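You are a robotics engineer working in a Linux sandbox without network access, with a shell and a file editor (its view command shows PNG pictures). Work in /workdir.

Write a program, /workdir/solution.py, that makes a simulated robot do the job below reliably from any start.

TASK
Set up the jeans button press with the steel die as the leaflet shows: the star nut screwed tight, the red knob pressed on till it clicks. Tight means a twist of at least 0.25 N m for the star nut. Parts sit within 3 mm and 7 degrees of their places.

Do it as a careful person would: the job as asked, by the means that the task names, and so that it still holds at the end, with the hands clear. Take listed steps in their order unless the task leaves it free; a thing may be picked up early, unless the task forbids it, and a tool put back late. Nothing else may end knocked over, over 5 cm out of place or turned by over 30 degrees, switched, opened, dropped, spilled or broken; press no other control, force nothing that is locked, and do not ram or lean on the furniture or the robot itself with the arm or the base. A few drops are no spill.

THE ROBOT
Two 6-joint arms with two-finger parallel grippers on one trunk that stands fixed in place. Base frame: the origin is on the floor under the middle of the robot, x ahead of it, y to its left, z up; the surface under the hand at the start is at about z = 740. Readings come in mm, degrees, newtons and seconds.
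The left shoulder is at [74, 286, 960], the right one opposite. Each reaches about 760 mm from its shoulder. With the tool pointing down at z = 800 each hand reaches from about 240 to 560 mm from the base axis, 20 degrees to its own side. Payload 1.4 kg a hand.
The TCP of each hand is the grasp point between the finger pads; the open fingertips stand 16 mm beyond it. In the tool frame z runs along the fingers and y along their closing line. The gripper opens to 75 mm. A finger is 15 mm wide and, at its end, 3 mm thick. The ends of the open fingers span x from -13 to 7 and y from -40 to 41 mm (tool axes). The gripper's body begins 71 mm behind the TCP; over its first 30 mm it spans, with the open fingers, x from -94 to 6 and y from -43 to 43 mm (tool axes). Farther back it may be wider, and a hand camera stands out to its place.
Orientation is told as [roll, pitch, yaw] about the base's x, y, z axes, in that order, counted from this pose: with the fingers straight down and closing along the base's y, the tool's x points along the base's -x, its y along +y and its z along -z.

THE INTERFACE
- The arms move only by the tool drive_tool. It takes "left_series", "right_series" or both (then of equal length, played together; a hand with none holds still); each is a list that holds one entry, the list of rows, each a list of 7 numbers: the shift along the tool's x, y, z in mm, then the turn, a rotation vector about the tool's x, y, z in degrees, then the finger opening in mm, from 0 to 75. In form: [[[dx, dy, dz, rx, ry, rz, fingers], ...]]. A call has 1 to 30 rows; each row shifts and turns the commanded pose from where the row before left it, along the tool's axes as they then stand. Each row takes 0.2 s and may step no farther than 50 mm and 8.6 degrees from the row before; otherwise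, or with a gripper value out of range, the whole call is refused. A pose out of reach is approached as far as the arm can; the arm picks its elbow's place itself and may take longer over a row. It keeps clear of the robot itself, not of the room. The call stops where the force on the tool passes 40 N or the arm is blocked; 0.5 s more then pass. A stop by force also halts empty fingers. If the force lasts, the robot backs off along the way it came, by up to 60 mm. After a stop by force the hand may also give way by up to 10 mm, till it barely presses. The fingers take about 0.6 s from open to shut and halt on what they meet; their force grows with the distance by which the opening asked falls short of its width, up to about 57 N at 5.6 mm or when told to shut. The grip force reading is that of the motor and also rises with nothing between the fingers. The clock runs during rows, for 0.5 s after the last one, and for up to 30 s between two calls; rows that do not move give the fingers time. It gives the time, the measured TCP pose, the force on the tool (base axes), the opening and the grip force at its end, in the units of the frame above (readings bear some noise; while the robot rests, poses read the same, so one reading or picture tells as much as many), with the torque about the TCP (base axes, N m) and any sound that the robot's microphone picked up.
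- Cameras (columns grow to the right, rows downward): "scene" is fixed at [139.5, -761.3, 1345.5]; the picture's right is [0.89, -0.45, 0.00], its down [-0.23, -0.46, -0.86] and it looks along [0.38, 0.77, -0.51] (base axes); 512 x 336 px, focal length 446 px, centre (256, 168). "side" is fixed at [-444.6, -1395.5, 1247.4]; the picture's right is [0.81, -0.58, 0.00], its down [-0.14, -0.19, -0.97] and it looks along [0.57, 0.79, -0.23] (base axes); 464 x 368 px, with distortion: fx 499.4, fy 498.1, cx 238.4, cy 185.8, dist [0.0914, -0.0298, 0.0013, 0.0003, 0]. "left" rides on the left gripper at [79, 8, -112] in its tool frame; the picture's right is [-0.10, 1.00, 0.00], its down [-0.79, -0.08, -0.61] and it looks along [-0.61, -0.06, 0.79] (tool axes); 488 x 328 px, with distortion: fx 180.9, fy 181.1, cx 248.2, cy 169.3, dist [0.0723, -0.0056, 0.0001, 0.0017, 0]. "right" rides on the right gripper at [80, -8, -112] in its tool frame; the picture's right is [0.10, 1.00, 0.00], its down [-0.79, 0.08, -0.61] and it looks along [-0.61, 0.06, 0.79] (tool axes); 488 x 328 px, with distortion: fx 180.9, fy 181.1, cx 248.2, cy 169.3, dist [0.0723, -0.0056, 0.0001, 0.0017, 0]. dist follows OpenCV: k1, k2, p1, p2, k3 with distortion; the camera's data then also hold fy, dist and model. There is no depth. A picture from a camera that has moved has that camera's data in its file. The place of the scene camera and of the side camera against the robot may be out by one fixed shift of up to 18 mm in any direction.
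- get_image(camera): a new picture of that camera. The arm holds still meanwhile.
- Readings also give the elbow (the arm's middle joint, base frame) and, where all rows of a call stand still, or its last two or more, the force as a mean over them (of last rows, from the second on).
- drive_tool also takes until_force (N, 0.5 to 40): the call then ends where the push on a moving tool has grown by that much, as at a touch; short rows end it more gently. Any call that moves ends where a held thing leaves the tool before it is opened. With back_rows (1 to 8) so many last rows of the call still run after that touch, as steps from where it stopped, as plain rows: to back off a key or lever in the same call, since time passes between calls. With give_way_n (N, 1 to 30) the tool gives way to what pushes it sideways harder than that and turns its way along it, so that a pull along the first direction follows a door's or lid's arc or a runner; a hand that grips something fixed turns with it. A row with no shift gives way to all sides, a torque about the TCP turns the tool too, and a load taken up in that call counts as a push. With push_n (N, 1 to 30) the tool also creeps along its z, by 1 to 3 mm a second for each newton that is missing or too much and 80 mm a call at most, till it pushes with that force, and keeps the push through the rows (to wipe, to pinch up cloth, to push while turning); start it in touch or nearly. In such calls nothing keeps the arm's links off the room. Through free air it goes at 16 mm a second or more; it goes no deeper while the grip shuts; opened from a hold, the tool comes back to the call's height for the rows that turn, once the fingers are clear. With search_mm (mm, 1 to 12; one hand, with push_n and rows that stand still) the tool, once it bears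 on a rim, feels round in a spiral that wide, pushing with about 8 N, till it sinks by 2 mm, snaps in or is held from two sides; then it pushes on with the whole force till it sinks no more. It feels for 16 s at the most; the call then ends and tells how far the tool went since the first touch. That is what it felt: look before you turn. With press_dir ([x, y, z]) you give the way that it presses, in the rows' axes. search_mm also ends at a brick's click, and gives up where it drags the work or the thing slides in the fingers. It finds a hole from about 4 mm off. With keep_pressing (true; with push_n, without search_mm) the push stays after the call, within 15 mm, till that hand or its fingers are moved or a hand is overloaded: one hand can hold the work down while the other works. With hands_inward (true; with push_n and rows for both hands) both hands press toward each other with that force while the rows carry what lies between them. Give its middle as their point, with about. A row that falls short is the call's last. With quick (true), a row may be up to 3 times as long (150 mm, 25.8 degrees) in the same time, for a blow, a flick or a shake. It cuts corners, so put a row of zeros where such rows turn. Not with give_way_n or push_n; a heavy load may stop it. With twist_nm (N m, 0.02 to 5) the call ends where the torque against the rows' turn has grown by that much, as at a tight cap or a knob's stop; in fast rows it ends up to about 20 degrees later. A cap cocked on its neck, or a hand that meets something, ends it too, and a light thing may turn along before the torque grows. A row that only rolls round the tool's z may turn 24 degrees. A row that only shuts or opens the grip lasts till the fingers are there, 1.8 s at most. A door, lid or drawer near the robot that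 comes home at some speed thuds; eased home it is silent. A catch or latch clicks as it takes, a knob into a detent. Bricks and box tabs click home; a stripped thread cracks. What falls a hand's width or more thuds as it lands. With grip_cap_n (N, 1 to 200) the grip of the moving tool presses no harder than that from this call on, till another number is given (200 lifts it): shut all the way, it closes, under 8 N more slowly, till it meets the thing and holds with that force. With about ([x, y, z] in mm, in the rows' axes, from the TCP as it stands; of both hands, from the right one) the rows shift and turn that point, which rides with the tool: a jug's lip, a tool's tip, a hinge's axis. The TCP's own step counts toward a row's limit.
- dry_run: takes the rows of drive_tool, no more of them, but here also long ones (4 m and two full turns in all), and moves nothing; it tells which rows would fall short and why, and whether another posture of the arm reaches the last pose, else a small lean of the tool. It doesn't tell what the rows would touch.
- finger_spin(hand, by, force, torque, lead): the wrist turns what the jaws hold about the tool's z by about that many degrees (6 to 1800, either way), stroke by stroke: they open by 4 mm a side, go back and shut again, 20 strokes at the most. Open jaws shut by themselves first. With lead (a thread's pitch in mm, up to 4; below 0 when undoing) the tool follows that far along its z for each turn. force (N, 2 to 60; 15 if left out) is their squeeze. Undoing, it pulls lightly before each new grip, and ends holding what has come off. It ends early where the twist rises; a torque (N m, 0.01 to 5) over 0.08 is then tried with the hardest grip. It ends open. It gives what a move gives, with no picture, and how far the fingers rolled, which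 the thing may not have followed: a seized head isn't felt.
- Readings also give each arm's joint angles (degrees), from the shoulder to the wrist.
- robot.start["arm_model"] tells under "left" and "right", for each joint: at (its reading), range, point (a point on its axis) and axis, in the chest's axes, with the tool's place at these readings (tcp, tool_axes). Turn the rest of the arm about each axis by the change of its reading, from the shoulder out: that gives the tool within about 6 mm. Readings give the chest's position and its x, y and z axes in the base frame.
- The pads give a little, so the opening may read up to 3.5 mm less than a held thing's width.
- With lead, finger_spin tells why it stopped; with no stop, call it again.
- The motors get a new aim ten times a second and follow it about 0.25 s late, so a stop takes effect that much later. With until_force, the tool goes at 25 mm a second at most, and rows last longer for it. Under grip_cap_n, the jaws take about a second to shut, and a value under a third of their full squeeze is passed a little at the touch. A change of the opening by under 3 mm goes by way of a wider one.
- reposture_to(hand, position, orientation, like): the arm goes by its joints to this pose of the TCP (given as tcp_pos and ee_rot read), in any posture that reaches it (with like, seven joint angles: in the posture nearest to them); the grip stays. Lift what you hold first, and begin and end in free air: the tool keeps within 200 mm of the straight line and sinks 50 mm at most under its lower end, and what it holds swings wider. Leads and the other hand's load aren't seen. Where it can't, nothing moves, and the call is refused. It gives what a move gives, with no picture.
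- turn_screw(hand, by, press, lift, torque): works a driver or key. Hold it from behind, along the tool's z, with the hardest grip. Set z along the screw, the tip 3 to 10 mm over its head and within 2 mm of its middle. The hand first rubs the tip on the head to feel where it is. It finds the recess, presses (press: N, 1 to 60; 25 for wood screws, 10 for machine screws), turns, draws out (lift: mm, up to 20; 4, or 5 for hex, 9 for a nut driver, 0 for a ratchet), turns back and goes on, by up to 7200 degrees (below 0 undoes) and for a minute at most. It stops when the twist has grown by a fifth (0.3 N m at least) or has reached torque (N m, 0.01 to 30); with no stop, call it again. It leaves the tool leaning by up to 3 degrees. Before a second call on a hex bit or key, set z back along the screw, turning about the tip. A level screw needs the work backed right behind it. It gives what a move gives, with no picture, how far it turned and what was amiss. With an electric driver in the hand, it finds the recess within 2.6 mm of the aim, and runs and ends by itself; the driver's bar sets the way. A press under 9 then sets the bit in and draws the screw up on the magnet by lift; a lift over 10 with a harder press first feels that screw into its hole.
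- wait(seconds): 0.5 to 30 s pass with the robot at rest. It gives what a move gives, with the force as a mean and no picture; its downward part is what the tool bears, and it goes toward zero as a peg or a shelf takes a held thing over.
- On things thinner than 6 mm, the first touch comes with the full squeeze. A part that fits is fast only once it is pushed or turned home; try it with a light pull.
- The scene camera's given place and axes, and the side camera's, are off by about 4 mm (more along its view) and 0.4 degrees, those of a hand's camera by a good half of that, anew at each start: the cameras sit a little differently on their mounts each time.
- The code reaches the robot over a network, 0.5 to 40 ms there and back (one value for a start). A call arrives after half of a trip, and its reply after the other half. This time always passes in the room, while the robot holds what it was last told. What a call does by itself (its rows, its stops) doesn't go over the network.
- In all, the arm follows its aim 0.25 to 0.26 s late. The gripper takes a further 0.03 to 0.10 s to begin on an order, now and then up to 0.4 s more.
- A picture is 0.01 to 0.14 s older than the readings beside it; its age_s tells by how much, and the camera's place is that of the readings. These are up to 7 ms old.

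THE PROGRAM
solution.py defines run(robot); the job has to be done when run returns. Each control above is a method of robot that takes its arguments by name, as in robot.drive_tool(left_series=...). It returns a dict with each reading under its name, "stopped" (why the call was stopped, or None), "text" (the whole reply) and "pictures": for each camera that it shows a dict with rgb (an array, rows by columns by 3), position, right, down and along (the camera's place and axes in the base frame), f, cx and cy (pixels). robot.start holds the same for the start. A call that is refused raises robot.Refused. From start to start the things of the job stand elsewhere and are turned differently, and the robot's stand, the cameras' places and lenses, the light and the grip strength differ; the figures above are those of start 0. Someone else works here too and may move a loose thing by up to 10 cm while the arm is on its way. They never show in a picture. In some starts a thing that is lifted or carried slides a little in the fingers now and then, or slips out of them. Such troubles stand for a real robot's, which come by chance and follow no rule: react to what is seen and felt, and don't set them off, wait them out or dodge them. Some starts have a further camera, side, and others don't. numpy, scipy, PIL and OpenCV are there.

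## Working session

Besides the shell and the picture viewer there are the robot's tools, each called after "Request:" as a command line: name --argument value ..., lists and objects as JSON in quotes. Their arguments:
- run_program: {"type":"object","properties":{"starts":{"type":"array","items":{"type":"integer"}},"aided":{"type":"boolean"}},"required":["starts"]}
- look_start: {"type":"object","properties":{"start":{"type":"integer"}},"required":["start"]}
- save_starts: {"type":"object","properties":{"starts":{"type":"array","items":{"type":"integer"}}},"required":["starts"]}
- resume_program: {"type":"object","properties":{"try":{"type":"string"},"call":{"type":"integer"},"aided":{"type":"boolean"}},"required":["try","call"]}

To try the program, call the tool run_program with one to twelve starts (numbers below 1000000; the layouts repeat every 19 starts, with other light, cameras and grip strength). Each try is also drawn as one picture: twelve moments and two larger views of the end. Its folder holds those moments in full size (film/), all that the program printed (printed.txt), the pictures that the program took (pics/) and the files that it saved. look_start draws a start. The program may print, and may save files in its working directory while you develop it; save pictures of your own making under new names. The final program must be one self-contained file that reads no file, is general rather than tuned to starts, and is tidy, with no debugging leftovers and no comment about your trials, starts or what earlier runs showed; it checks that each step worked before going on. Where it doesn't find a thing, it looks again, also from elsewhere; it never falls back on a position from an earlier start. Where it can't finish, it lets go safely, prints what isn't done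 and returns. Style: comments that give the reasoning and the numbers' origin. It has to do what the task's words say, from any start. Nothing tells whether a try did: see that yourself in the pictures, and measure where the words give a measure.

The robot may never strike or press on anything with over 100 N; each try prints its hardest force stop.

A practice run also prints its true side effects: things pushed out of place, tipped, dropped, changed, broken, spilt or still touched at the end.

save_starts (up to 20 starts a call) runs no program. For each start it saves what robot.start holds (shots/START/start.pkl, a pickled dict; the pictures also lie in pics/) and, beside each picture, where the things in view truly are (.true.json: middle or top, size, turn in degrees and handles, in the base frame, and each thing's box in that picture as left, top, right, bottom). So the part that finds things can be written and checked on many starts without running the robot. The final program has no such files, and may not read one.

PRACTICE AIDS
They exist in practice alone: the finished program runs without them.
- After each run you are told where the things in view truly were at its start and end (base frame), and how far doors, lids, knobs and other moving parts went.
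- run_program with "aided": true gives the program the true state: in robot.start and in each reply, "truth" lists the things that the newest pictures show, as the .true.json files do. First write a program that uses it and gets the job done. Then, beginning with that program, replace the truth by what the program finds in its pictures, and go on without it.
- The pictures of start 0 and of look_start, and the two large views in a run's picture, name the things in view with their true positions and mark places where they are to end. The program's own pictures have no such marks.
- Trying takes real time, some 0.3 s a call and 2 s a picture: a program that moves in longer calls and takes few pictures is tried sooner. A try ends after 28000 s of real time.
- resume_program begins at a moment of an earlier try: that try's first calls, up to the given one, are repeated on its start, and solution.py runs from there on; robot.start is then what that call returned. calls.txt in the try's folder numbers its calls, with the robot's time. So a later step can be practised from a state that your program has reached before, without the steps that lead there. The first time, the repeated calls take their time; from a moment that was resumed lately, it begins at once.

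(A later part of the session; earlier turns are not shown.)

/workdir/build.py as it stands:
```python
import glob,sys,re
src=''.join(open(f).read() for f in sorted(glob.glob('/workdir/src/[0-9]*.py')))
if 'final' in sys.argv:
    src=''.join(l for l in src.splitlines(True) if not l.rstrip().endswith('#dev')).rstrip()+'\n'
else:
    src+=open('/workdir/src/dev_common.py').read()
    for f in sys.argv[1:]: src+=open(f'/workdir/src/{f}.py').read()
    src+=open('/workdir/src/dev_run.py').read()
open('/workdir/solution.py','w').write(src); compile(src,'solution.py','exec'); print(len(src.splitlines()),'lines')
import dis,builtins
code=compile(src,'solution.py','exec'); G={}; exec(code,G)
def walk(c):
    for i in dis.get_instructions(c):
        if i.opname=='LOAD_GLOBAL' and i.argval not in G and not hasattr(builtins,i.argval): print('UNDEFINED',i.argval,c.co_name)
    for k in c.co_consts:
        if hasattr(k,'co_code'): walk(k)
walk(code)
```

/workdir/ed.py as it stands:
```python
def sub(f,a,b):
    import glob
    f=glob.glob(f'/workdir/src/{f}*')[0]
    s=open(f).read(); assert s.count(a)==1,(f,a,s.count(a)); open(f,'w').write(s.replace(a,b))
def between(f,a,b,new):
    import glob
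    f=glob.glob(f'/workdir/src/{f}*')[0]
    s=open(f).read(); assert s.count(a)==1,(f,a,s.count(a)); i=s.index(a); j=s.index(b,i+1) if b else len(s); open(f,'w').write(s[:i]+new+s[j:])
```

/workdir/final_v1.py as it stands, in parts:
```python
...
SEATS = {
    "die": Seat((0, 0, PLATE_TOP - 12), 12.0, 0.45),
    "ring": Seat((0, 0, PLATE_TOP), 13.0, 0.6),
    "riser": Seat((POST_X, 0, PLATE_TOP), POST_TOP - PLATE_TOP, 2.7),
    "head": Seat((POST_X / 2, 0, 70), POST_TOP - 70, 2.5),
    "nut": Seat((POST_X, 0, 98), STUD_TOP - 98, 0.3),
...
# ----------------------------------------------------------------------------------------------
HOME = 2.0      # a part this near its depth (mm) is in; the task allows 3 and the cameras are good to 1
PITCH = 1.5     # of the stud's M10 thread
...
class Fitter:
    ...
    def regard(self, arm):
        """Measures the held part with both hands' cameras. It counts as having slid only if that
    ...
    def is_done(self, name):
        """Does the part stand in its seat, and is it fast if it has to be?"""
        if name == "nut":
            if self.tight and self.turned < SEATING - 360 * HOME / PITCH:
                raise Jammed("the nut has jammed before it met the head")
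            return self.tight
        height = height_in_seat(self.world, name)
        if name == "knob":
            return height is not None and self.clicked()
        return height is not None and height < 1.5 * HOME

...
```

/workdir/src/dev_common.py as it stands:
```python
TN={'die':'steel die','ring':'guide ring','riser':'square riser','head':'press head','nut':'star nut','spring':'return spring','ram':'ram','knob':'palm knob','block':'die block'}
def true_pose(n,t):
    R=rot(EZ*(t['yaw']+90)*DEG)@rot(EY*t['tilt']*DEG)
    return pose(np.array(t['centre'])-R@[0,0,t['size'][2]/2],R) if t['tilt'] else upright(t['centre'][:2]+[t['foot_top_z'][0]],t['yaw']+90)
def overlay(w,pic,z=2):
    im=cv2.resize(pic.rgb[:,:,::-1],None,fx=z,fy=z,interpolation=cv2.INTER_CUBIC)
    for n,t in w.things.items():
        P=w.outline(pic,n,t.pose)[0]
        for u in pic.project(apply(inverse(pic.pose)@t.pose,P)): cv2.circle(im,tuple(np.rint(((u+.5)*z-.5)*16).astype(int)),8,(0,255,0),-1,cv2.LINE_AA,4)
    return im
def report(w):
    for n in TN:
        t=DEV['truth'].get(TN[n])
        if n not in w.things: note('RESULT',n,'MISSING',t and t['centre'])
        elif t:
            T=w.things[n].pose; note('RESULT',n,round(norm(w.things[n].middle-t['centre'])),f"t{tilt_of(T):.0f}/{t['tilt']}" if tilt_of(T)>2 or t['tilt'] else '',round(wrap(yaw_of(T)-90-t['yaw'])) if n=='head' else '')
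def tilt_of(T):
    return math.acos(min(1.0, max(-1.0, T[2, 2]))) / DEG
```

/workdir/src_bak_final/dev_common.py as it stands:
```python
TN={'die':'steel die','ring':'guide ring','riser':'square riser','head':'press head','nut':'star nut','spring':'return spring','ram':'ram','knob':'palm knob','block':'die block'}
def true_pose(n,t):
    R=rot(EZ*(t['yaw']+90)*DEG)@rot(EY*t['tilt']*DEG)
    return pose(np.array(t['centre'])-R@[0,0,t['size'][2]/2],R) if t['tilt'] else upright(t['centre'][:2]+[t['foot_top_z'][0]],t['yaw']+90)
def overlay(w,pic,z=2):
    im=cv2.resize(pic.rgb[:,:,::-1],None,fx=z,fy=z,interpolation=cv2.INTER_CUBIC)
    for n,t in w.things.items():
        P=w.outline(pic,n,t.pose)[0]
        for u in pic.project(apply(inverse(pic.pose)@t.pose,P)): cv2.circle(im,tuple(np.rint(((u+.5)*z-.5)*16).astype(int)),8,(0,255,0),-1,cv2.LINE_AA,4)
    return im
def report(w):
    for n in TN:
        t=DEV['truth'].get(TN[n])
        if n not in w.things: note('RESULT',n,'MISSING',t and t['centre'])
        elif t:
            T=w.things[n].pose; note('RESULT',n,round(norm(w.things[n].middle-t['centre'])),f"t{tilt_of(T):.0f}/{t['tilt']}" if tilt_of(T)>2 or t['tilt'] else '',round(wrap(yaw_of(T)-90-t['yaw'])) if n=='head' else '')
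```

View /workdir/v/a.png

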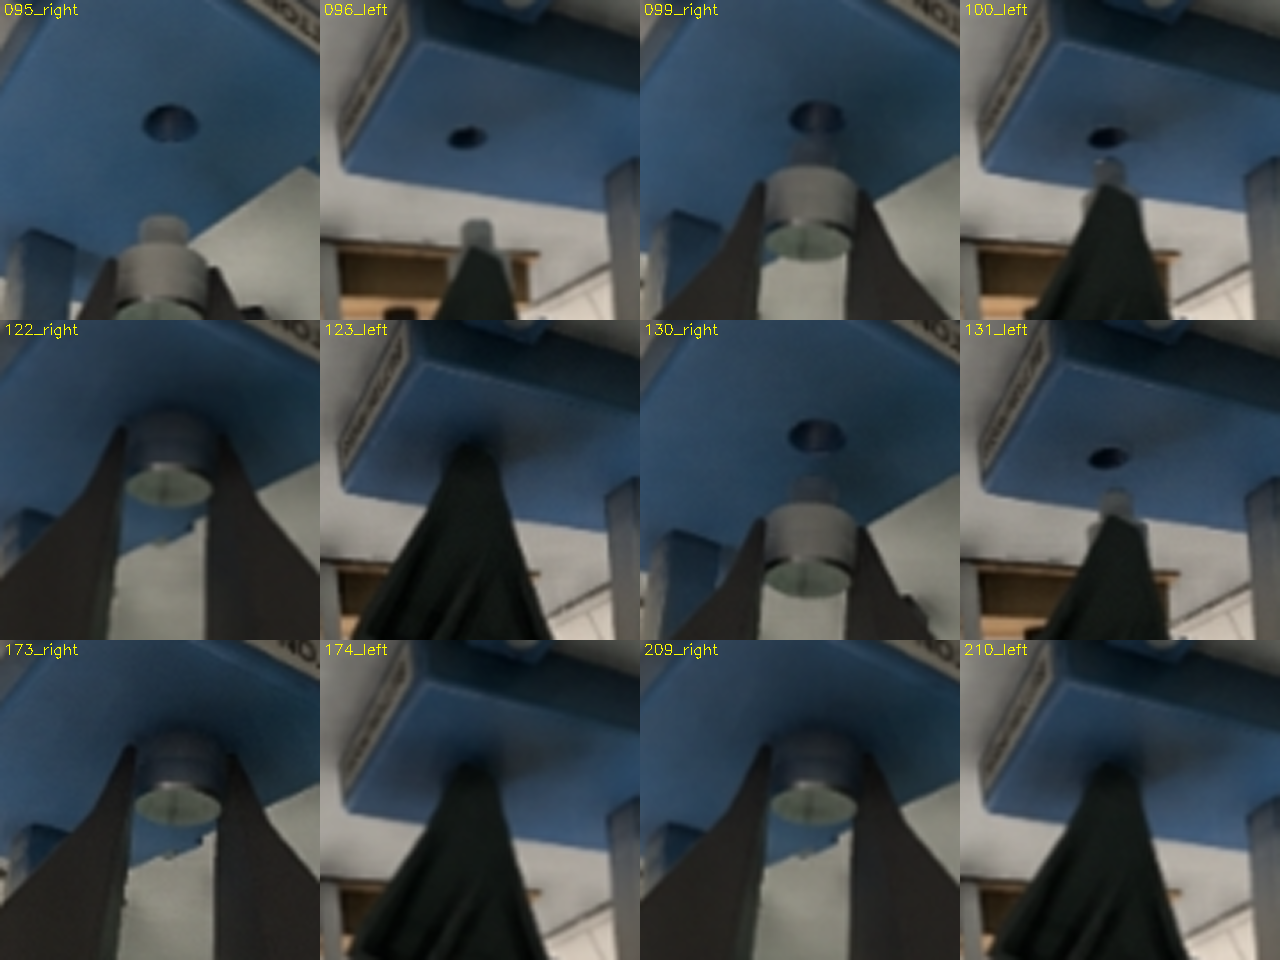

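```bash
cd /workdir && python3 build.py && cat sm.sh nt.sh src/dev_run.py
```

```text
2443 lines
date; for r in runs/$1_*; do echo "## ${r#runs/}" $(grep -h RESULT $r/notes.txt | cut -d' ' -f3- | tr '\n' '|') $(grep ===== $r/notes.txt | tail -1) $(tail -1 $r/notes.txt); grep -h "DROPPED\|Error\|EXC\|^Stuck\|^Lost\|Refused\|\.Stuck\|\.Lost" $r/notes.txt | cut -c1-170 | head -${2:-6}; done
awk -F'[][]' -v a=$2 -v b=$3 '$2>=a && $2<=b' runs/$1/notes.txt | grep -v "${4:-  look}" | cut -c1-${5:-200}
import pickle,os,time
np.set_printoptions(precision=2,suppress=True,linewidth=200)
DEV={'log':[],'n':0,'truth':{}}
def fmt(a): return round(float(a),2) if isinstance(a,(float,np.floating)) else a
def note(*a):
    with open('notes.txt','a') as f: print(f"[{DEV['n']}]",*map(fmt,a),file=f)
def looked(w,pic,shares):
    os.makedirs('ov',exist_ok=True); cv2.imwrite(f"ov/{DEV['n']:03d}_{pic.camera}.jpg",overlay(w,pic))
    note('  look',pic.camera,' '.join(f'{k}:{v:.2f}' for k,v in shares.items()))
def truth_of(n):
    t=DEV['truth'].get(TN.get(n)); return t and (t['centre'],t['yaw'],t['tilt'],t['foot_top_z'],DEV['n']-t['n'])
KNOWN=('time_s','left_','right_','chest','truth','left joints allow','right joints allow')
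class Spy:
    def __init__(s,r): s.r=r; s.start=r.start; s.Refused=r.Refused; s.keep('start',{},r.start)
    def keep(s,name,kw,l):
        with open('log.pkl','ab') as f: pickle.dump({**l,'call':name,'kw':kw},f)
        for t in l.get('truth',[]): DEV['truth'][t['name']]={**t,'n':DEV['n']}
    def __getattr__(s,name):
        def f(**kw):
            l=getattr(s.r,name)(**kw); DEV['n']+=1; s.keep(name,kw,l)
            if name!='get_image':
                x=[t for t in l['text'].split('\n') if not t.startswith(KNOWN)]
                if x or l['stopped']: note('  TEXT',' / '.join(x).replace('; the commanded pose is now the measured one',' (reset)'))
            return l
        return f
_run=run
def run(robot):
    t0=time.process_time()
    try: _run(Spy(robot))
    except Exception:
        import traceback; note(traceback.format_exc()); print('CRASH',traceback.format_exc()[-150:])
    finally:
        import resource; note('cpu',round(time.process_time()-t0),'MB',resource.getrusage(resource.RUSAGE_SELF).ru_maxrss//1024)
```

Request:
run_program --starts '[7011,5009]' --aided true

```text
start 7011: the program ran to its end; ended at 760 s after 521 calls; force stops 0; side effects: none; picture: runs/024_start7011/film.png
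truly, at the start (base frame, mm): steel die middle [489.0, -72.0, 753.0], turned -69.0 degrees; guide ring middle [391.0, -61.0, 749.0], turned -36.0 degrees; square riser middle [575.0, 102.0, 765.0], turned -31.0 degrees; press head middle [358.0, 78.0, 754.0], turned -141.0 degrees; return spring middle [346.0, -170.0, 754.0], turned -78.0 degrees; ram middle [455.0, -171.0, 787.0], turned -143.0 degrees; star nut middle [317.0, -236.0, 750.0], turned -116.0 degrees; palm knob middle [316.0, -66.0, 756.0], turned -134.0 degrees; yellow t-shirt middle [406.0, -387.0, 761.0], its own corners (two of the hem, then the upper outer ends) [[339.0, -349.0, 742.0], [456.0, -472.0, 742.0], [464.0, -439.0, 780.0], [356.0, -282.0, 741.0]], the middle of its top edge [503.0, -406.0, 744.0], 24% lying open; eyelet die middle [506.0, -196.0, 771.0], turned -84.0 degrees; die block middle [506.0, -196.0, 755.0], turned -84.0 degrees
truly, at the end (base frame, mm): steel die middle [465.0, -20.0, 761.0], turned -124.0 degrees; guide ring middle [466.0, -20.0, 769.0], turned 24.0 degrees; square riser middle [541.0, -20.0, 785.0], turned 0.0 degrees; press head middle [503.0, -20.0, 824.0], turned -90.0 degrees; return spring middle [465.0, -20.0, 847.0], turned -64.0 degrees; ram middle [466.0, -20.0, 840.0], turned -131.0 degrees; star nut middle [541.0, -20.0, 848.0], turned -58.0 degrees; palm knob middle [466.0, -20.0, 890.0], turned -145.0 degrees; yellow t-shirt middle [406.0, -387.0, 761.0], its own corners (two of the hem, then the upper outer ends) [[339.0, -349.0, 742.0], [456.0, -472.0, 742.0], [464.0, -439.0, 780.0], [356.0, -282.0, 741.0]], the middle of its top edge [503.0, -406.0, 744.0], 24% lying open; eyelet die middle [506.0, -197.0, 771.0], turned -84.0 degrees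; die block middle [506.0, -197.0, 755.0], turned -84.0 degrees
Trying again: the riser does not show in its place.
The press is set up.

start 5009: the program ran to its end; ended at 916 s after 600 calls; force stops 0; side effects: none; picture: runs/024_start5009/film.png
truly, at the start (base frame, mm): steel die middle [579.0, -50.0, 751.0], turned 87.0 degrees; guide ring middle [308.0, 30.0, 749.0], turned 138.0 degrees; square riser middle [470.0, 211.0, 765.0], turned 133.0 degrees; press head middle [440.0, 103.0, 754.0], turned -5.0 degrees; return spring middle [548.0, -178.0, 754.0], turned 85.0 degrees; ram middle [315.0, -245.0, 783.0], turned -68.0 degrees; star nut middle [283.0, -134.0, 750.0], turned -11.0 degrees; palm knob middle [529.0, -271.0, 756.0], turned -89.0 degrees; eyelet die middle [430.0, -165.0, 771.0], turned -90.0 degrees; die block middle [430.0, -165.0, 755.0], turned -90.0 degrees; yellow t-shirt middle [356.0, -387.0, 761.0], its own corners (two of the hem, then the upper outer ends) [[289.0, -349.0, 742.0], [406.0, -472.0, 742.0], [414.0, -439.0, 780.0], [306.0, -282.0, 741.0]], the middle of its top edge [453.0, -406.0, 744.0], 24% lying open
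truly, at the end (base frame, mm): steel die middle [415.0, -20.0, 761.0], turned 78.0 degrees; guide ring middle [415.0, -21.0, 769.0], turned 101.0 degrees; square riser middle [491.0, -20.0, 785.0], turned 180.0 degrees; press head middle [453.0, -20.0, 824.0], turned -90.0 degrees; return spring middle [415.0, -20.0, 847.0], turned 105.0 degrees; ram middle [415.0, -20.0, 840.0], turned -53.0 degrees; star nut middle [491.0, -20.0, 848.0], turned -19.0 degrees; palm knob middle [414.0, -21.0, 890.0], turned -65.0 degrees; yellow t-shirt middle [356.0, -387.0, 761.0], its own corners (two of the hem, then the upper outer ends) [[289.0, -349.0, 742.0], [406.0, -472.0, 742.0], [414.0, -439.0, 780.0], [306.0, -282.0, 741.0]], the middle of its top edge [453.0, -406.0, 744.0], 24% lying open; eyelet die middle [430.0, -165.0, 771.0], turned -90.0 degrees; die block middle [430.0, -165.0, 755.0], turned -90.0 degrees
Trying again: the spring does not show in its place.
The press is set up.
```

```bash
cd /workdir && cp final_v1.py solution.py; grep -n "=====" runs/024_start7011/notes.txt | head -3; sh nt.sh 024_start7011 50 125; echo; grep -n "=====" runs/024_start5009/notes.txt | head -3; sh nt.sh 024_start5009 60 190; grep -n "#dev" src/80_ops.py | cut -c1-220
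```

```text
54:[56] ===== die {}
82:[91] ===== ring {}
110:[131] ===== riser {}
[50] try spring 0.63 0.57 [np.float64(0.48), np.float64(0.31)] [ 347.31 -171.81  753.6 ]
[50] FOUND spring 0.57 [ 347.36 -171.7   753.59] 0.0 -0.0 ([346.0, -170.0, 754.0], -78.0, 0, [740.0, 768.0], 0)
[52] try ram 0.58 0.58 [np.float64(0.48)] [ 455.31 -173.81  786.55]
[52] FOUND ram 0.58 [ 455.48 -173.73  786.54] 0.0 2.65 ([455.0, -171.0, 787.0], -143.0, 0, [744.0, 830.0], 0)
[56] try die 0.61 0.61 [] [490.31 -74.81 753.  ]
[56] FOUND die 0.61 [490.23 -75.   753.  ] 0.0 -7.17 ([489.0, -72.0, 753.0], -69.0, 0, [740.0, 766.0], 0)
[56] RESULT die 3  
[56] RESULT ring 3  
[56] RESULT riser 4  
[56] RESULT head 2  0
[56] RESULT nut 2  
[56] RESULT spring 2  
[56] RESULT ram 3  
[56] RESULT knob 2  
[56] RESULT block 8  
[56] ===== die {}
[56] plan die 6.61
[63] grasp miss [0.37 0.6  1.26] right 25 [ 24.63  50.97  80.18  34.71  67.81 -57.37]
[67] watch 260.0 [ 0.45 -0.78 -0.42] 3.26
[69] slid [0.61 0.7  0.67] [-1.64 -0.   -1.2  -0.   -2.92  0.  ] [467.73 -22.38 800.94] 3.1 ([467.0, -20.0, 800.0], -122.0, 0, [787.0, 814.0], 0)
[73] slid [0.6  0.58 0.3 ] [-0.14 -0.    0.04 -0.01 -0.35  0.  ] [467.42 -22.18 784.82] 0.49 ([466.0, -20.0, 784.0], -122.0, 2, [771.0, 798.0], 0)
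[75] down [ -0.42   0.05 -13.57   0.16  -0.05   0.04] 1.39
[76] down [ -1.31  -0.76 -12.06   0.06   0.11   0.04] 2.89
[77] down [-0.35 -0.1  -8.87  0.01  0.19  0.02] 2.7
[78] down [ 0.24 -0.92 -5.25 -0.22  0.04 -0.14] 2.08
[79] down [ 0.34 -0.86 -3.05 -0.22  0.04 -0.16] 2.88
[80] down [-0.26 -0.49 -1.76 -0.22  0.04 -0.08] 4.63
[81] down [-0.4  -0.59 -1.75 -0.22  0.04 -0.05] 7.63
[82] down [-0.21 -0.49 -1.35 -0.22  0.04 -0.11] 10.23
[83] pressed [ 0.34  0.22 -1.35 -0.12 -0.14 -0.18] [-3.3 -2.   2.9]
[86] slid [0.63 0.65 0.64] [-0.06 -0.   -0.   -0.   -0.07  0.  ] [466.59 -22.11 762.97] 0.2 ([465.0, -20.0, 762.0], -122.0, 3, [749.0, 776.0], 0)
[91] left [-0.27  0.08 -0.1  -0.87  1.39 -0.14] ([465.0, -20.0, 761.0], -124.0, 0, [748.0, 774.0], 0)
[91] ===== ring {}
[91] plan ring 0.88
[97] grasp miss [-0.36  0.85  0.88] right 5 [35.5  48.19 86.78 40.28 89.24  3.73]
[102] watch 260.0 [ 0.64 -0.64 -0.42] 5.89
[104] slid [0.75 0.73 0.72] [-0.13 -0.03 -0.13 -0.02 -0.34  0.  ] [465.64 -25.65 808.94] 0.24 ([464.0, -23.0, 809.0], 24.0, 1, [800.0, 818.0], 0)
[108] slid [0.56 0.58 0.58] [ 0.04  0.   -0.08  0.02  0.23 -0.  ] [466.89 -22.68 791.42] 0.25 ([466.0, -20.0, 791.0], 25.0, 0, [782.0, 801.0], 0)
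[115] down [ -0.39  -0.85 -16.12  -0.07   0.02  -0.05] 2.9
[116] down [  0.08  -0.46 -12.63  -0.07   0.01  -0.03] 2.41
[117] down [ 0.28 -0.26 -9.64 -0.07  0.01 -0.04] 2.42
[118] down [ 0.02 -0.2  -7.94 -0.07  0.1  -0.03] 3.72
[119] down [-0.31 -0.54 -7.04 -0.17  0.19 -0.04] 5.82
[120] down [-0.46 -0.62 -4.83 -0.17  0.19 -0.05] 6.62
[121] down [-0.64 -0.83 -2.53 -0.27  0.28 -0.03] 9.15
[122] down [-0.71 -0.56  0.06 -0.16  0.18 -0.07] 9.55
[123] pressed [-0.47 -0.79  0.16 -0.36  0.27 -0.13] [1.9 1.6 4.2]

54:[61] ===== die {}
96:[134] ===== ring {'nut': 2}
122:[170] ===== riser {}
[61] try die 0.52 0.52 [] [579.84 -54.86 751.  ]
[61] FOUND die 0.52 [580.17 -53.82 751.  ] 90.0 176.24 ([579.0, -50.0, 751.0], 87.0, 90, [736.0, 766.0], 0)
[61] RESULT die 4 t90/90 
[61] RESULT ring 5  
[61] RESULT riser 4  
[61] RESULT head 4  0
[61] RESULT nut 5  
[61] RESULT spring 4  
[61] RESULT ram 5  
[61] RESULT knob 4  
[61] RESULT block 8  
[61] ===== die {}
[61] plan die inf
[61] plan with stops 27.44
[77] grasp miss [ 0.72 -0.07  0.97] right 125 [ 27.53  70.62  48.18  35.58 107.    26.24]
[81] watch 330.0 [-0.54 -0.54 -0.64] 7.27
[83] slid [0.32 0.58 0.57] [-1.1  -0.01  1.46  0.   -0.04  0.  ] [351.18 119.12 777.74] 90.02 ([351.0, 123.0, 777.0], 180.0, 90, [762.0, 792.0], 0)
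[94] left [  66.09 -132.86   -2.76   70.73  -69.11  -68.92] ([350.0, 124.0, 751.0], -180.0, 90, [736.0, 766.0], 0)
[94] plan die 13.22
[101] grasp miss [ 0.22 -0.51  0.14] left 55 [  4.51  37.9  130.96   8.69  52.3   98.42]
[105] watch 260.0 [ 0.54  0.54 -0.64] 3.12
[107] slid [0.47 0.48 0.55] [-0.57 -0.01 -0.1  -0.01 -0.3   0.01] [416.75 -24.56 799.55] 0.44 ([416.0, -20.0, 799.0], 78.0, 1, [786.0, 813.0], 0)
[111] slid [0.4  0.46 0.52] [-0.07 -0.01  0.06 -0.   -0.24  0.01] [416.94 -25.03 784.72] 0.53 ([416.0, -20.0, 785.0], 78.0, 1, [771.0, 798.0], 0)
[116] down [  0.09  -0.55 -13.12  -0.06   0.03  -0.14] 1.29
[117] down [  0.19  -0.26 -10.41  -0.05   0.02  -0.03] 1.57
[118] down [-0.25  0.16 -9.52  0.08  0.17 -0.04] 3.69
[119] down [-0.37  0.4  -9.02  0.09  0.17  0.  ] 6.18
[120] down [-0.44 -0.05 -9.02  0.4   0.17  0.14] 9.19
[121] down [-0.61  0.38 -8.81  0.45  0.13  0.12] 11.98
[122] pressed [ 0.81 -1.52 -3.93 -0.25 -0.45  0.07] [ 2.1 -2.8  0.6]
[124] down [ 0.02 -0.33 -2.75  0.1  -0.23  0.24] 2.75
[125] down [-0.08 -0.66  0.36 -0.01 -0.27  0.16] 2.64
[126] pressed [ 0.35 -1.57  1.28 -0.33 -0.39  0.19] [-0.9  0.4  3.5]
[129] slid [0.44 0.64 0.66] [-0.35 -0.   -0.75 -0.    1.16  0.  ] [415.54 -24.49 761.76] 1.31 ([415.0, -20.0, 761.0], 78.0, 0, [748.0, 774.0], 0)
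[134] left [-0.05 -0.25 -0.57  0.61  1.26  0.28] ([415.0, -20.0, 761.0], 78.0, 0, [748.0, 774.0], 0)
[134] ===== ring {'nut': 2}
[134] plan ring 0.49
[141] grasp miss [ 0.21 -0.03 -0.06] left 5 [ 47.33  39.56 102.79  32.58  86.93  -3.92]
[145] watch 330.0 [ 0.2   0.74 -0.64] 11.49
[147] slid [0.83 0.84 0.83] [-0.24  0.01 -0.6  -0.01 -0.03  0.  ] [414.06 -25.28 808.19] 0.26 ([413.0, -21.0, 808.0], 101.0, 0, [799.0, 817.0], 0)
[150] slid [0.58 0.53 0.53] [ 0.02 -0.    0.11 -0.01 -0.21  0.  ] [415.66 -25.15 792.5 ] 0.44 ([415.0, -21.0, 793.0], 102.0, 0, [784.0, 802.0], 0)
[156] down [ -0.07   0.26 -15.05  -0.05   0.04  -0.16] 2.6
[157] down [ -0.22   0.34 -12.57   0.03   0.13   0.22] 3.12
[158] down [ 0.68 -0.27 -7.97  0.04  0.04  0.13] 1.52
[159] down [ 0.56 -0.43 -4.86 -0.15 -0.07  0.13] 1.41
[160] down [-0.07  0.39 -1.36  0.04  0.04  0.13] 2.77
[161] down [-0.84  0.77 -0.57  0.12  0.24  0.11] 4.98
[162] pressed [-0.3   1.17 -0.14  0.23  0.04  0.17] [ 5.8 -5.   2.9]
[165] slid [0.74 0.74 0.75] [-0.06 -0.01  0.05 -0.01  0.06  0.  ] [415.8  -25.42 768.75] 0.19 ([415.0, -21.0, 769.0], 101.0, 0, [760.0, 778.0], 0)
[170] left [-0.32  0.71  0.11 -0.04 -0.24  0.12] ([415.0, -21.0, 769.0], 101.0, 0, [760.0, 778.0], 0)
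[170] ===== riser {}
[170] plan riser 1.78
[177] grasp miss [ 0.23 -1.03  0.73] left 30 [  6.98  32.02 113.1   11.02  69.61 -33.09]
[181] watch 260.0 [ 0.    0.91 -0.42] 3.21
[183] slid [0.68 0.71 0.72] [ 1.01  0.02  2.94  0.03 -1.2   0.01] [491.66 -25.48 885.72] 1.33 ([491.0, -21.0, 885.0], 180.0, 1, [860.0, 910.0], 0)
[186] slid [0.67 0.67 0.67] [ 0.03  0.02  0.07  0.   -0.24 -0.01] [490.71 -24.92 872.89] 0.41 ([490.0, -21.0, 872.0], -180.0, 0, [847.0, 897.0], 0)
[190] down [ -1.85  -0.54 -79.05   0.06   0.12  -0.19] 3.35
43:            note("watch", norm(target - eyes[best]), sights[best], cost[best])  #dev
63:        note("grasp miss", twist_between(arm.pose, thing.pose @ hold)[:3], arm.name, LEANS[transfer.grip % len(LEANS)], arm.q)  #dev
101:        before = thing.local  #dev
111:        note("slid", np.array([t[1] for t in fits]), twist_between(before, thing.local) * [1, 1, 1, 57, 57, 57], thing.middle, tilt_of(thing.pose), truth_of(thing.name))  #dev
112:        for picture in pictures:  #dev
113:            looked(world, picture, {})  #dev
159:            note("down", self.miss(thing) * [1, 1, 1, 57, 57, 57], behind)  #dev
169:        note("search", self.miss(arm.held) * [1, 1, 1, 57, 57, 57], arm.force)  #dev
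190:                note("pressed", self.miss(thing) * [1, 1, 1, 57, 57, 57], arm.force)  #dev
215:                note("pressed", press, self.miss(knob) * [1, 1, 1, 57, 57, 57], arm.force)  #dev
242:        note("left", self.miss(thing) * [1, 1, 1, 57, 57, 57], truth_of(thing.name))  #dev
293:            note("turn", whole, step, self.turned, arm.force, arm.torque, arm.opening, truth_of("nut"))  #dev
309:            note("pressed", self.miss(nut) * [1, 1, 1, 57, 57, 57], arm.force)  #dev
316:            note("pull", arm.pose[2, 3] - low, arm.force, truth_of("nut"))  #dev
330:        note("strokes", arm.name, start, lean, span)  #dev
350:            note("nut", self.turned, self.miss(nut)[:3], truth_of("nut"))  #dev
358:        note("tight", self.turned)  #dev
```

```bash
cd /workdir && grep -n reposture runs/023_start7011/calls.txt; awk 'NR>=62 && NR<=200{printf "%s:%.1f%s ",$1,$2-p,($4=="get_image"?"i":($4=="drive_tool"?"":$4))} {p=$2}' runs/023_start7011/calls.txt; echo; awk 'NF>4' runs/023_start7011/calls.txt | head
```

```text
194:194 283.4 s reposture_to
62:0.8 63:0.0i 64:1.1 65:0.7 66:0.0i 67:0.9 68:0.7 69:0.7 70:0.8 71:0.7 72:1.0 73:1.5 74:3.8 75:3.1 76:0.0i 77:0.0i 78:1.3 79:0.8 80:0.0i 81:0.0i 82:1.1 83:0.7 84:0.7 85:0.8 86:0.7 87:0.8 88:0.7 89:0.7 90:0.8 91:0.7 92:0.8 93:1.3 94:1.1 95:1.0 96:0.7 97:0.8 98:0.7 99:1.3 100:1.0 101:0.0i 102:0.0i 103:1.9 104:0.0i 105:0.0i 106:1.1 107:0.7 108:0.8 109:0.0i 110:0.0i 111:1.1 112:0.7 113:0.8 114:0.7 115:0.7 116:0.8 117:0.7 118:0.8 119:0.7 120:0.7 121:1.4 122:0.9 123:1.0 124:0.7 125:0.7 126:0.8 127:1.3 128:0.9 129:1.6 130:0.0i 131:0.1i 132:1.0 133:0.0i 134:0.1i 135:1.0 136:0.8 137:0.7 138:0.7 139:0.8 140:0.7 141:0.8 142:0.7 143:0.7 144:1.0 145:0.7 146:0.8 147:1.1 148:0.9 149:0.1i 150:0.0i 151:1.3 152:0.8 153:0.7 154:0.7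 155:1.4 156:0.9 157:5.8 158:0.9 159:1.7 160:0.1i 161:0.0i 162:1.1 163:0.8 164:0.7 165:0.1i 166:0.0i 167:1.0 168:0.8 169:0.7 170:0.8 171:0.7 172:0.7 173:0.8 174:0.7 175:0.8 176:0.7 177:0.7 178:0.8 179:0.7 180:0.7 181:1.4 182:0.9 183:0.0i 184:0.1i 185:1.4 186:0.7 187:0.8 188:0.7 189:1.4 190:0.7 191:5.7 192:1.0 193:1.5 194:0.7reposture_to 195:4.0 196:1.0 197:0.9 198:0.9 199:1.0 200:0.9 
```

```bash
cd /workdir && cat > solution.py <<'E'
def run(robot):
    s=robot.start
    print(s['time_s'],s['stopped'],s['right_tcp_pos'],s['right_ee_rot'],s['right_force'],s['right_joint angles'],[(t['centre'],t['tilt']) for t in s.get('truth',[]) if t['name']=='steel die'])
    r=robot.get_image(camera='right')
    print([(t['centre'],t['tilt']) for t in r.get('truth',[]) if t['name']=='steel die'])
E
```

```text
(no output)
```

Request:
resume_program --try "023_start7011" --call 131 --aided true

```text
start 7011: the program ran to its end; ended at 226 s after 1 calls; force stops 0; side effects: press die is still touched; picture: runs/025_start7011/film.png
truly, at the start (base frame, mm): steel die middle [489.0, -72.0, 753.0], turned -69.0 degrees; guide ring middle [391.0, -61.0, 749.0], turned -36.0 degrees; square riser middle [575.0, 102.0, 765.0], turned -31.0 degrees; press head middle [358.0, 78.0, 754.0], turned -141.0 degrees; return spring middle [346.0, -170.0, 754.0], turned -78.0 degrees; ram middle [455.0, -171.0, 787.0], turned -143.0 degrees; star nut middle [317.0, -236.0, 750.0], turned -116.0 degrees; palm knob middle [316.0, -66.0, 756.0], turned -134.0 degrees; yellow t-shirt middle [406.0, -387.0, 761.0], its own corners (two of the hem, then the upper outer ends) [[339.0, -349.0, 742.0], [456.0, -472.0, 742.0], [464.0, -439.0, 780.0], [356.0, -282.0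, 741.0]], the middle of its top edge [503.0, -406.0, 744.0], 24% lying open; eyelet die middle [506.0, -196.0, 771.0], turned -84.0 degrees; die block middle [506.0, -196.0, 755.0], turned -84.0 degrees
truly, at the end (base frame, mm): steel die middle [462.0, -22.0, 778.0], turned -130.0 degrees; guide ring middle [391.0, -61.0, 749.0], turned -36.0 degrees; square riser middle [575.0, 102.0, 765.0], turned -31.0 degrees; press head middle [358.0, 78.0, 754.0], turned -141.0 degrees; return spring middle [346.0, -170.0, 754.0], turned -78.0 degrees; ram middle [455.0, -171.0, 787.0], turned -143.0 degrees; star nut middle [317.0, -236.0, 750.0], turned -116.0 degrees; palm knob middle [316.0, -66.0, 756.0], turned -134.0 degrees; eyelet die middle [506.0, -196.0, 771.0], turned -84.0 degrees; die block middle [506.0, -196.0, 755.0], turned -84.0 degrees; leaflet middle [741.0, -138.0, 873.0], turned -90.0 degrees; yellow t-shirt middle [406.0, -387.0, 761.0], its own corners (two of the hem, then the upper outer ends) [[339.0, -349.0, 742.0], [456.0, -472.0, 742.0], [464.0, -439.0, 780.0], [356.0, -282.0, 741.0]], the middle of its top edge [503.0, -406.0, 744.0], 24% lying open
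226.2 None [459.1, -22.0, 795.1] [0.2, -31.0, 31.5] [-1.6, 0.1, -1.1] [35.2, 40.0, 0.0, 97.1, 11.9, 91.7, 3.1] [([462.0, -22.0, 778.0], 1)]
[([462.0, -22.0, 778.0], 1)]
```

```bash
cd /workdir && cp final_v1.py solution.py && cat > t31.py <<'E'
import glob,re,collections,numpy as np
Z=dict(die=761,ring=769,riser=785,head=824,spring=847,ram=840)
D=collections.defaultdict(list)
for f in sorted(glob.glob('runs/01[89]_*/notes.txt')+glob.glob('runs/02[014]_*/notes.txt')):
    cur=None; last=None; pr=None
    for l in open(f):
        m=re.match(r'\[\d+\] ===== (\w+)',l)
        if m: cur=m[1]
        if '] pressed [' in l: pr=-float(re.findall(r'\[([^\]]*)\]',l)[1].split()[2])
        if '] slid' in l and '(' in l: last=eval(l[l.index('(['):])
        if '] left [' in l and cur in Z and '([' in l:
            z=-float(re.findall(r'\[([^\]]*)\]',l)[1].split()[2]); t=eval(l[l.index('(['):])
            xy=np.abs(np.array(re.findall(r'\[([^\]]*)\]',l)[1].split()[:2],float)).max()
            if xy<6: D[cur].append((pr,last[0][2]-Z[cur],last[2],z,t[0][2]-Z[cur]))
np.set_printoptions(precision=1,suppress=True)
for k,v in D.items():
    v=np.array(v); print(k,len(v),'min',v.min(0),'max',v.max(0))
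print('cols: est held, true held, tilt held, est left, true left')
E
python3 t31.py; sed -n '/    def insert/,/does not go in/p' src/80_ops.py
```

```text
die 25 min [-1.3  0.   0.  -3.   0. ] max [11.1  1.   4.   0.6  0. ]
ring 25 min [-1.1  0.   0.  -0.2  0. ] max [3.7 2.  1.  0.1 0. ]
riser 25 min [-1.8  0.   0.  -3.3  0. ] max [ 8.2  1.   1.  -0.   0. ]
head 25 min [-1.4  0.   0.  -1.3 -1. ] max [ 0.1  1.   1.   0.8 -1. ]
spring 25 min [-2.1  0.   0.  -2.2  0. ] max [ 1.   0.   2.  -0.2  0. ]
ram 25 min [-1.4  0.   0.  -1.1  0. ] max [0.2 0.  2.  1.1 0. ]
cols: est held, true held, tilt held, est left, true left
    def insert(self, arm):
        """Slides the held part home. Where it catches, it is first pushed straight, then stirred,
        and failing that drawn back and lined up afresh."""
        driver, thing = self.driver, arm.held

        def short():
            return -self.miss(thing)[2]

        for _ in range(4):
            self.line_up(arm)
            before = math.inf
            while short() < before - 2:
                before = short()
                self.lower(arm, 1.0)
                caught = short()
                driver.relax(arm, press=4.0)
                note("pressed", self.miss(thing) * [1, 1, 1, 57, 57, 57], arm.force)  #dev
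                if short() > max(HOME, caught - 2):
                    self.stir(arm, 3.0)
                driver.relax(arm, press=1.5)        # with no push at all, the arm may spring up by 2 mm
                if short() < HOME:
                    self.regard(arm)       # the fingers may have gone on without the part
                    if short() < HOME:
                        return
            driver.nudge(arm, EZ * (SEATS[thing.name].stroke + 12 - short()), pace=8)
        raise Stuck(f"the {thing.name} does not go in")
```

```bash
cd /workdir && cat > e.py <<'E'
from ed import *
sub('80','HOME = 2.0      # a part this near its depth (mm) is in; the task allows 3 and the cameras are good to 1',
 'HOME = 2.5      # a part this near its depth (mm) is in; the task allows 3 and the cameras are good to about 0.5')
sub('80','''        driver, thing = self.driver, arm.held

        def short():''','''        driver, thing = self.driver, arm.held
        # A part that is held a few degrees askew binds on its last millimetres. Let go, it rights itself
        # and sinks the rest of the way, which the next look checks.
        near = np.clip(SEATS[thing.name].stroke / 3, 2, 4)

        def short():''')
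sub('80','if short() > max(HOME, caught - 2):','if short() > max(near, caught - 2):')
sub('80','''                if short() < HOME:
                    self.regard(arm)       # the fingers may have gone on without the part
                    if short() < HOME:''','''                if short() < near:
                    self.regard(arm)       # the fingers may have gone on without the part
                    if short() < near:''')
sub('80','height < 1.5 * HOME','height < HOME')
E
python3 e.py && python3 build.py final && python3 unused.py; diff final_v1.py solution.py; python3 -c "
print([(s,s%19) for s in [1001,2003,3005,4007,5009,6011,7011,7012,7013,7015,7016,7017]])
print([(s,s%19) for s in range(19000,19019)])"
```

```text
2355 lines
unused def run 2343
spacing 633 class Belief:
spacing 1579 class Driver:
1900c1900
< HOME = 2.0      # a part this near its depth (mm) is in; the task allows 3 and the cameras are good to 1
---
> HOME = 2.5      # a part this near its depth (mm) is in; the task allows 3 and the cameras are good to about 0.5
2065a2066,2068
>         # A part that is held a few degrees askew binds on its last millimetres. Let go, it rights itself
>         # and sinks the rest of the way, which the next look checks.
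>         near = np.clip(SEATS[thing.name].stroke / 3, 2, 4)
2078c2081
<                 if short() > max(HOME, caught - 2):
---
>                 if short() > max(near, caught - 2):
2081c2084
<                 if short() < HOME:
---
>                 if short() < near:
2083c2086
<                     if short() < HOME:
---
>                     if short() < near:
2249c2252
<         return height is not None and height < 1.5 * HOME
---
>         return height is not None and height < HOME
[(1001, 13), (2003, 8), (3005, 3), (4007, 17), (5009, 12), (6011, 7), (7011, 0), (7012, 1), (7013, 2), (7015, 4), (7016, 5), (7017, 6)]
[(19000, 0), (19001, 1), (19002, 2), (19003, 3), (19004, 4), (19005, 5), (19006, 6), (19007, 7), (19008, 8), (19009, 9), (19010, 10), (19011, 11), (19012, 12), (19013, 13), (19014, 14), (19015, 15), (19016, 16), (19017, 17), (19018, 18)]
```

Request:
run_program --starts '[19000,19009,19010,19011,19012,19014]'

```text
start 19000: the program ran to its end; ended at 754 s after 495 calls; force stops 0; side effects: none; picture: runs/026_start19000/film.png
truly, at the start (base frame, mm): steel die middle [489.0, -72.0, 753.0], turned -69.0 degrees; guide ring middle [391.0, -61.0, 749.0], turned -36.0 degrees; square riser middle [575.0, 102.0, 765.0], turned -31.0 degrees; press head middle [358.0, 78.0, 754.0], turned -141.0 degrees; return spring middle [346.0, -170.0, 754.0], turned -78.0 degrees; ram middle [455.0, -171.0, 787.0], turned -143.0 degrees; star nut middle [317.0, -236.0, 750.0], turned -116.0 degrees; palm knob middle [316.0, -66.0, 756.0], turned -134.0 degrees; yellow t-shirt middle [406.0, -387.0, 761.0], its own corners (two of the hem, then the upper outer ends) [[339.0, -349.0, 742.0], [456.0, -472.0, 742.0], [464.0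, -439.0, 780.0], [356.0, -282.0, 741.0]], the middle of its top edge [503.0, -406.0, 744.0], 24% lying open; eyelet die middle [506.0, -196.0, 771.0], turned -84.0 degrees; die block middle [506.0, -196.0, 755.0], turned -84.0 degrees
truly, at the end (base frame, mm): steel die middle [465.0, -20.0, 761.0], turned 87.0 degrees; guide ring middle [465.0, -20.0, 769.0], turned 33.0 degrees; square riser middle [541.0, -20.0, 785.0], turned 0.0 degrees; press head middle [503.0, -20.0, 824.0], turned -90.0 degrees; return spring middle [465.0, -19.0, 847.0], turned -63.0 degrees; ram middle [465.0, -20.0, 840.0], turned -131.0 degrees; star nut middle [541.0, -20.0, 848.0], turned -55.0 degrees; palm knob middle [465.0, -20.0, 890.0], turned -150.0 degrees; yellow t-shirt middle [406.0, -387.0, 761.0], its own corners (two of the hem, then the upper outer ends) [[339.0, -349.0, 742.0], [456.0, -472.0, 742.0], [464.0, -439.0, 780.0], [356.0, -282.0, 741.0]], the middle of its top edge [503.0, -406.0, 744.0], 24% lying open; eyelet die middle [506.0, -197.0, 771.0], turned -84.0 degrees; die block middle [506.0, -197.0, 755.0], turned -84.0 degrees
The press is set up.

start 19009: the program ran to its end; ended at 861 s after 598 calls; force stops 0; side effects: none; picture: runs/026_start19009/film.png
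truly, at the start (base frame, mm): steel die middle [496.0, -121.0, 753.0], turned -107.0 degrees; guide ring middle [353.0, -84.0, 749.0], turned 15.0 degrees; square riser middle [484.0, 188.0, 765.0], turned 95.0 degrees; press head middle [387.0, 181.0, 754.0], turned -146.0 degrees; return spring middle [461.0, 80.0, 754.0], turned -33.0 degrees; ram middle [592.0, 62.0, 783.0], turned 83.0 degrees; star nut middle [378.0, -2.0, 750.0], turned 13.0 degrees; palm knob middle [286.0, -104.0, 756.0], turned -46.0 degrees; eyelet die middle [480.0, -165.0, 771.0], turned -90.0 degrees; die block middle [480.0, -165.0, 755.0], turned -90.0 degrees; yellow t-shirt middle [406.0, -387.0, 761.0], its own corners (two of the hem, then the upper outer ends) [[339.0, -349.0, 742.0], [456.0, -472.0, 742.0], [464.0, -439.0, 780.0], [356.0, -282.0, 741.0]], the middle of its top edge [503.0, -406.0, 744.0], 24% lying open
truly, at the end (base frame, mm): steel die middle [465.0, -20.0, 761.0], turned 78.0 degrees; guide ring middle [465.0, -20.0, 769.0], turned 69.0 degrees; square riser middle [541.0, -20.0, 785.0], turned 90.0 degrees; press head middle [503.0, -20.0, 824.0], turned -90.0 degrees; return spring middle [466.0, -20.0, 847.0], turned -45.0 degrees; ram middle [465.0, -20.0, 840.0], turned 65.0 degrees; star nut middle [541.0, -20.0, 848.0], turned -24.0 degrees; palm knob middle [465.0, -20.0, 890.0], turned -61.0 degrees; yellow t-shirt middle [406.0, -387.0, 761.0], its own corners (two of the hem, then the upper outer ends) [[339.0, -349.0, 742.0], [456.0, -472.0, 742.0], [464.0, -439.0, 780.0], [356.0, -282.0, 741.0]], the middle of its top edge [503.0, -406.0, 744.0], 24% lying open; eyelet die middle [480.0, -165.0, 771.0], turned -90.0 degrees; die block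 middle [480.0, -165.0, 755.0], turned -90.0 degrees
The press is set up.

start 19010: the program ran to its end; ended at 796 s after 556 calls; force stops 0; side effects: none; picture: runs/026_start19010/film.png
truly, at the start (base frame, mm): steel die middle [473.0, 76.0, 773.0], turned -13.0 degrees; guide ring middle [327.0, 309.0, 749.0], turned -138.0 degrees; square riser middle [424.0, 213.0, 765.0], turned -132.0 degrees; press head middle [564.0, 216.0, 754.0], turned 112.0 degrees; return spring middle [636.0, 290.0, 754.0], turned 16.0 degrees; ram middle [333.0, -113.0, 783.0], turned 168.0 degrees; star nut middle [503.0, 335.0, 750.0], turned 75.0 degrees; palm knob middle [496.0, 6.0, 756.0], turned 169.0 degrees; yellow t-shirt middle [406.0, -286.0, 761.0], its own corners (two of the hem, then the upper outer ends) [[339.0, -249.0, 742.0], [456.0, -371.0, 742.0], [464.0, -339.0, 780.0], [356.0, -182.0, 741.0]], the middle of its top edge [503.0, -305.0, 744.0], 24% lying open; eyelet die middle [480.0, -65.0, 771.0], turned -90.0 degrees; die block middle [480.0, -65.0, 755.0], turned -90.0 degrees
truly, at the end (base frame, mm): steel die middle [465.0, 80.0, 761.0], turned 8.0 degrees; guide ring middle [465.0, 79.0, 769.0], turned 124.0 degrees; square riser middle [541.0, 80.0, 785.0], turned -90.0 degrees; press head middle [503.0, 80.0, 824.0], turned -90.0 degrees; return spring middle [465.0, 79.0, 847.0], turned -20.0 degrees; ram middle [465.0, 80.0, 840.0], turned -165.0 degrees; star nut middle [541.0, 80.0, 848.0], turned 1.0 degrees; palm knob middle [465.0, 80.0, 890.0], turned 130.0 degrees; yellow t-shirt middle [406.0, -286.0, 761.0], its own corners (two of the hem, then the upper outer ends) [[339.0, -249.0, 742.0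], [456.0, -371.0, 742.0], [464.0, -339.0, 780.0], [356.0, -182.0, 741.0]], the middle of its top edge [503.0, -305.0, 744.0], 24% lying open; eyelet die middle [480.0, -65.0, 771.0], turned -90.0 degrees; die block middle [480.0, -65.0, 755.0], turned -90.0 degrees
Trying again: the die does not show in its place.
The press is set up.

start 19011: the program ran to its end; ended at 814 s after 571 calls; force stops 0; side effects: none; picture: runs/026_start19011/film.png
truly, at the start (base frame, mm): steel die middle [452.0, -31.0, 773.0], turned -49.0 degrees; guide ring middle [519.0, -249.0, 749.0], turned -124.0 degrees; square riser middle [504.0, 113.0, 765.0], turned 174.0 degrees; press head middle [415.0, 178.0, 754.0], turned -79.0 degrees; return spring middle [432.0, 69.0, 754.0], turned 25.0 degrees; ram middle [594.0, 70.0, 783.0], turned 111.0 degrees; star nut middle [333.0, 71.0, 750.0], turned 63.0 degrees; palm knob middle [310.0, -53.0, 756.0], turned 119.0 degrees; eyelet die middle [430.0, -165.0, 771.0], turned -90.0 degrees; die block middle [430.0, -165.0, 755.0], turned -90.0 degrees; yellow t-shirt middle [356.0, -387.0, 761.0], its own corners (two of the hem, then the upper outer ends) [[289.0, -349.0, 742.0], [406.0, -472.0, 742.0], [414.0, -439.0, 780.0], [306.0, -282.0, 741.0]], the middle of its top edge [453.0, -406.0, 744.0], 24% lying open
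truly, at the end (base frame, mm): steel die middle [415.0, -20.0, 761.0], turned -34.0 degrees; guide ring middle [415.0, -19.0, 769.0], turned -22.0 degrees; square riser middle [491.0, -20.0, 785.0], turned 179.0 degrees; press head middle [453.0, -20.0, 824.0], turned -90.0 degrees; return spring middle [415.0, -21.0, 847.0], turned 24.0 degrees; ram middle [415.0, -20.0, 840.0], turned 83.0 degrees; star nut middle [491.0, -20.0, 848.0], turned 19.0 degrees; palm knob middle [415.0, -20.0, 890.0], turned 140.0 degrees; yellow t-shirt middle [356.0, -387.0, 761.0], its own corners (two of the hem, then the upper outer ends) [[289.0, -349.0, 742.0], [406.0, -472.0, 742.0], [414.0, -439.0, 780.0], [306.0, -282.0, 741.0]], the middle of its top edge [453.0, -406.0, 744.0], 24% lying open; eyelet die middle [430.0, -165.0, 771.0], turned -90.0 degrees; die block middle [430.0, -165.0, 755.0], turned -90.0 degrees
Trying again: the ring does not show in its place.
The press is set up.

start 19012: the program ran to its end; ended at 972 s after 640 calls; force stops 0; side effects: none; picture: runs/026_start19012/film.png
truly, at the start (base frame, mm): steel die middle [579.0, -50.0, 751.0], turned 87.0 degrees; guide ring middle [308.0, 30.0, 749.0], turned 138.0 degrees; square riser middle [470.0, 211.0, 765.0], turned 133.0 degrees; press head middle [440.0, 103.0, 754.0], turned -5.0 degrees; return spring middle [548.0, -178.0, 754.0], turned 85.0 degrees; ram middle [315.0, -245.0, 783.0], turned -68.0 degrees; star nut middle [283.0, -134.0, 750.0], turned -11.0 degrees; palm knob middle [529.0, -271.0, 756.0], turned -89.0 degrees; eyelet die middle [430.0, -165.0, 771.0], turned -90.0 degrees; die block middle [430.0, -165.0, 755.0], turned -90.0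 degrees; yellow t-shirt middle [356.0, -387.0, 761.0], its own corners (two of the hem, then the upper outer ends) [[289.0, -349.0, 742.0], [406.0, -472.0, 742.0], [414.0, -439.0, 780.0], [306.0, -282.0, 741.0]], the middle of its top edge [453.0, -406.0, 744.0], 24% lying open
truly, at the end (base frame, mm): steel die middle [415.0, -20.0, 761.0], turned 80.0 degrees; guide ring middle [415.0, -20.0, 769.0], turned 93.0 degrees; square riser middle [491.0, -20.0, 785.0], turned 90.0 degrees; press head middle [453.0, -20.0, 824.0], turned -90.0 degrees; return spring middle [415.0, -20.0, 847.0], turned 108.0 degrees; ram middle [415.0, -20.0, 840.0], turned -50.0 degrees; star nut middle [491.0, -20.0, 848.0], turned -21.0 degrees; palm knob middle [415.0, -20.0, 890.0], turned -66.0 degrees; yellow t-shirt middle [356.0, -387.0, 761.0], its own corners (two of the hem, then the upper outer ends) [[289.0, -349.0, 742.0], [406.0, -472.0, 742.0], [414.0, -439.0, 780.0], [306.0, -282.0, 741.0]], the middle of its top edge [453.0, -406.0, 744.0], 24% lying open; eyelet die middle [430.0, -165.0, 771.0], turned -90.0 degrees; die block middle [430.0, -165.0, 755.0], turned -90.0 degrees
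Trying again: the riser slipped out of the fingers.
Trying again: the riser slipped out of the fingers.
Trying again: the spring does not show in its place.
Trying again: the knob does not show in its place.
The press is set up.

start 19014: the program ran to its end; ended at 714 s after 483 calls; force stops 0; side effects: none; picture: runs/026_start19014/film.png
truly, at the start (base frame, mm): steel die middle [339.0, -128.0, 753.0], turned -116.0 degrees; guide ring middle [557.0, -21.0, 749.0], turned 114.0 degrees; square riser middle [397.0, 210.0, 765.0], turned -40.0 degrees; press head middle [411.0, 127.0, 754.0], turned -111.0 degrees; return spring middle [511.0, 149.0, 754.0], turned 54.0 degrees; ram middle [353.0, -188.0, 783.0], turned 173.0 degrees; star nut middle [270.0, 27.0, 750.0], turned -133.0 degrees; palm knob middle [245.0, -119.0, 756.0], turned 14.0 degrees; eyelet die middle [436.0, -103.0, 771.0], turned -92.0 degrees; die block middle [436.0, -103.0, 755.0], turned -92.0 degrees; yellow t-shirt middle [356.0, -337.0, 761.0], its own corners (two of the hem, then the upper outer ends) [[289.0, -299.0, 742.0], [406.0, -422.0, 742.0], [414.0, -389.0, 780.0], [306.0, -232.0, 741.0]], the middle of its top edge [453.0, -356.0, 744.0], 24% lying open; leaflet middle [704.0, 62.0, 873.0], turned -86.0 degrees
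truly, at the end (base frame, mm): steel die middle [415.0, 30.0, 761.0], turned -92.0 degrees; guide ring middle [414.0, 30.0, 769.0], turned 136.0 degrees; square riser middle [491.0, 30.0, 785.0], turned 0.0 degrees; press head middle [453.0, 30.0, 824.0], turned -90.0 degrees; return spring middle [415.0, 30.0, 847.0], turned 45.0 degrees; ram middle [415.0, 30.0, 840.0], turned -156.0 degrees; star nut middle [491.0, 30.0, 848.0], turned -130.0 degrees; palm knob middle [415.0, 30.0, 890.0], turned 54.0 degrees; yellow t-shirt middle [356.0, -337.0, 761.0], its own corners (two of the hem, then the upper outer ends) [[289.0, -299.0, 742.0], [406.0, -422.0, 742.0], [414.0, -389.0, 780.0], [306.0, -232.0, 741.0]], the middle of its top edge [453.0, -356.0, 744.0], 24% lying open; eyelet die middle [436.0, -103.0, 771.0], turned -93.0 degrees; die block middle [435.0, -103.0, 755.0], turned -93.0 degrees
The press is set up.
```

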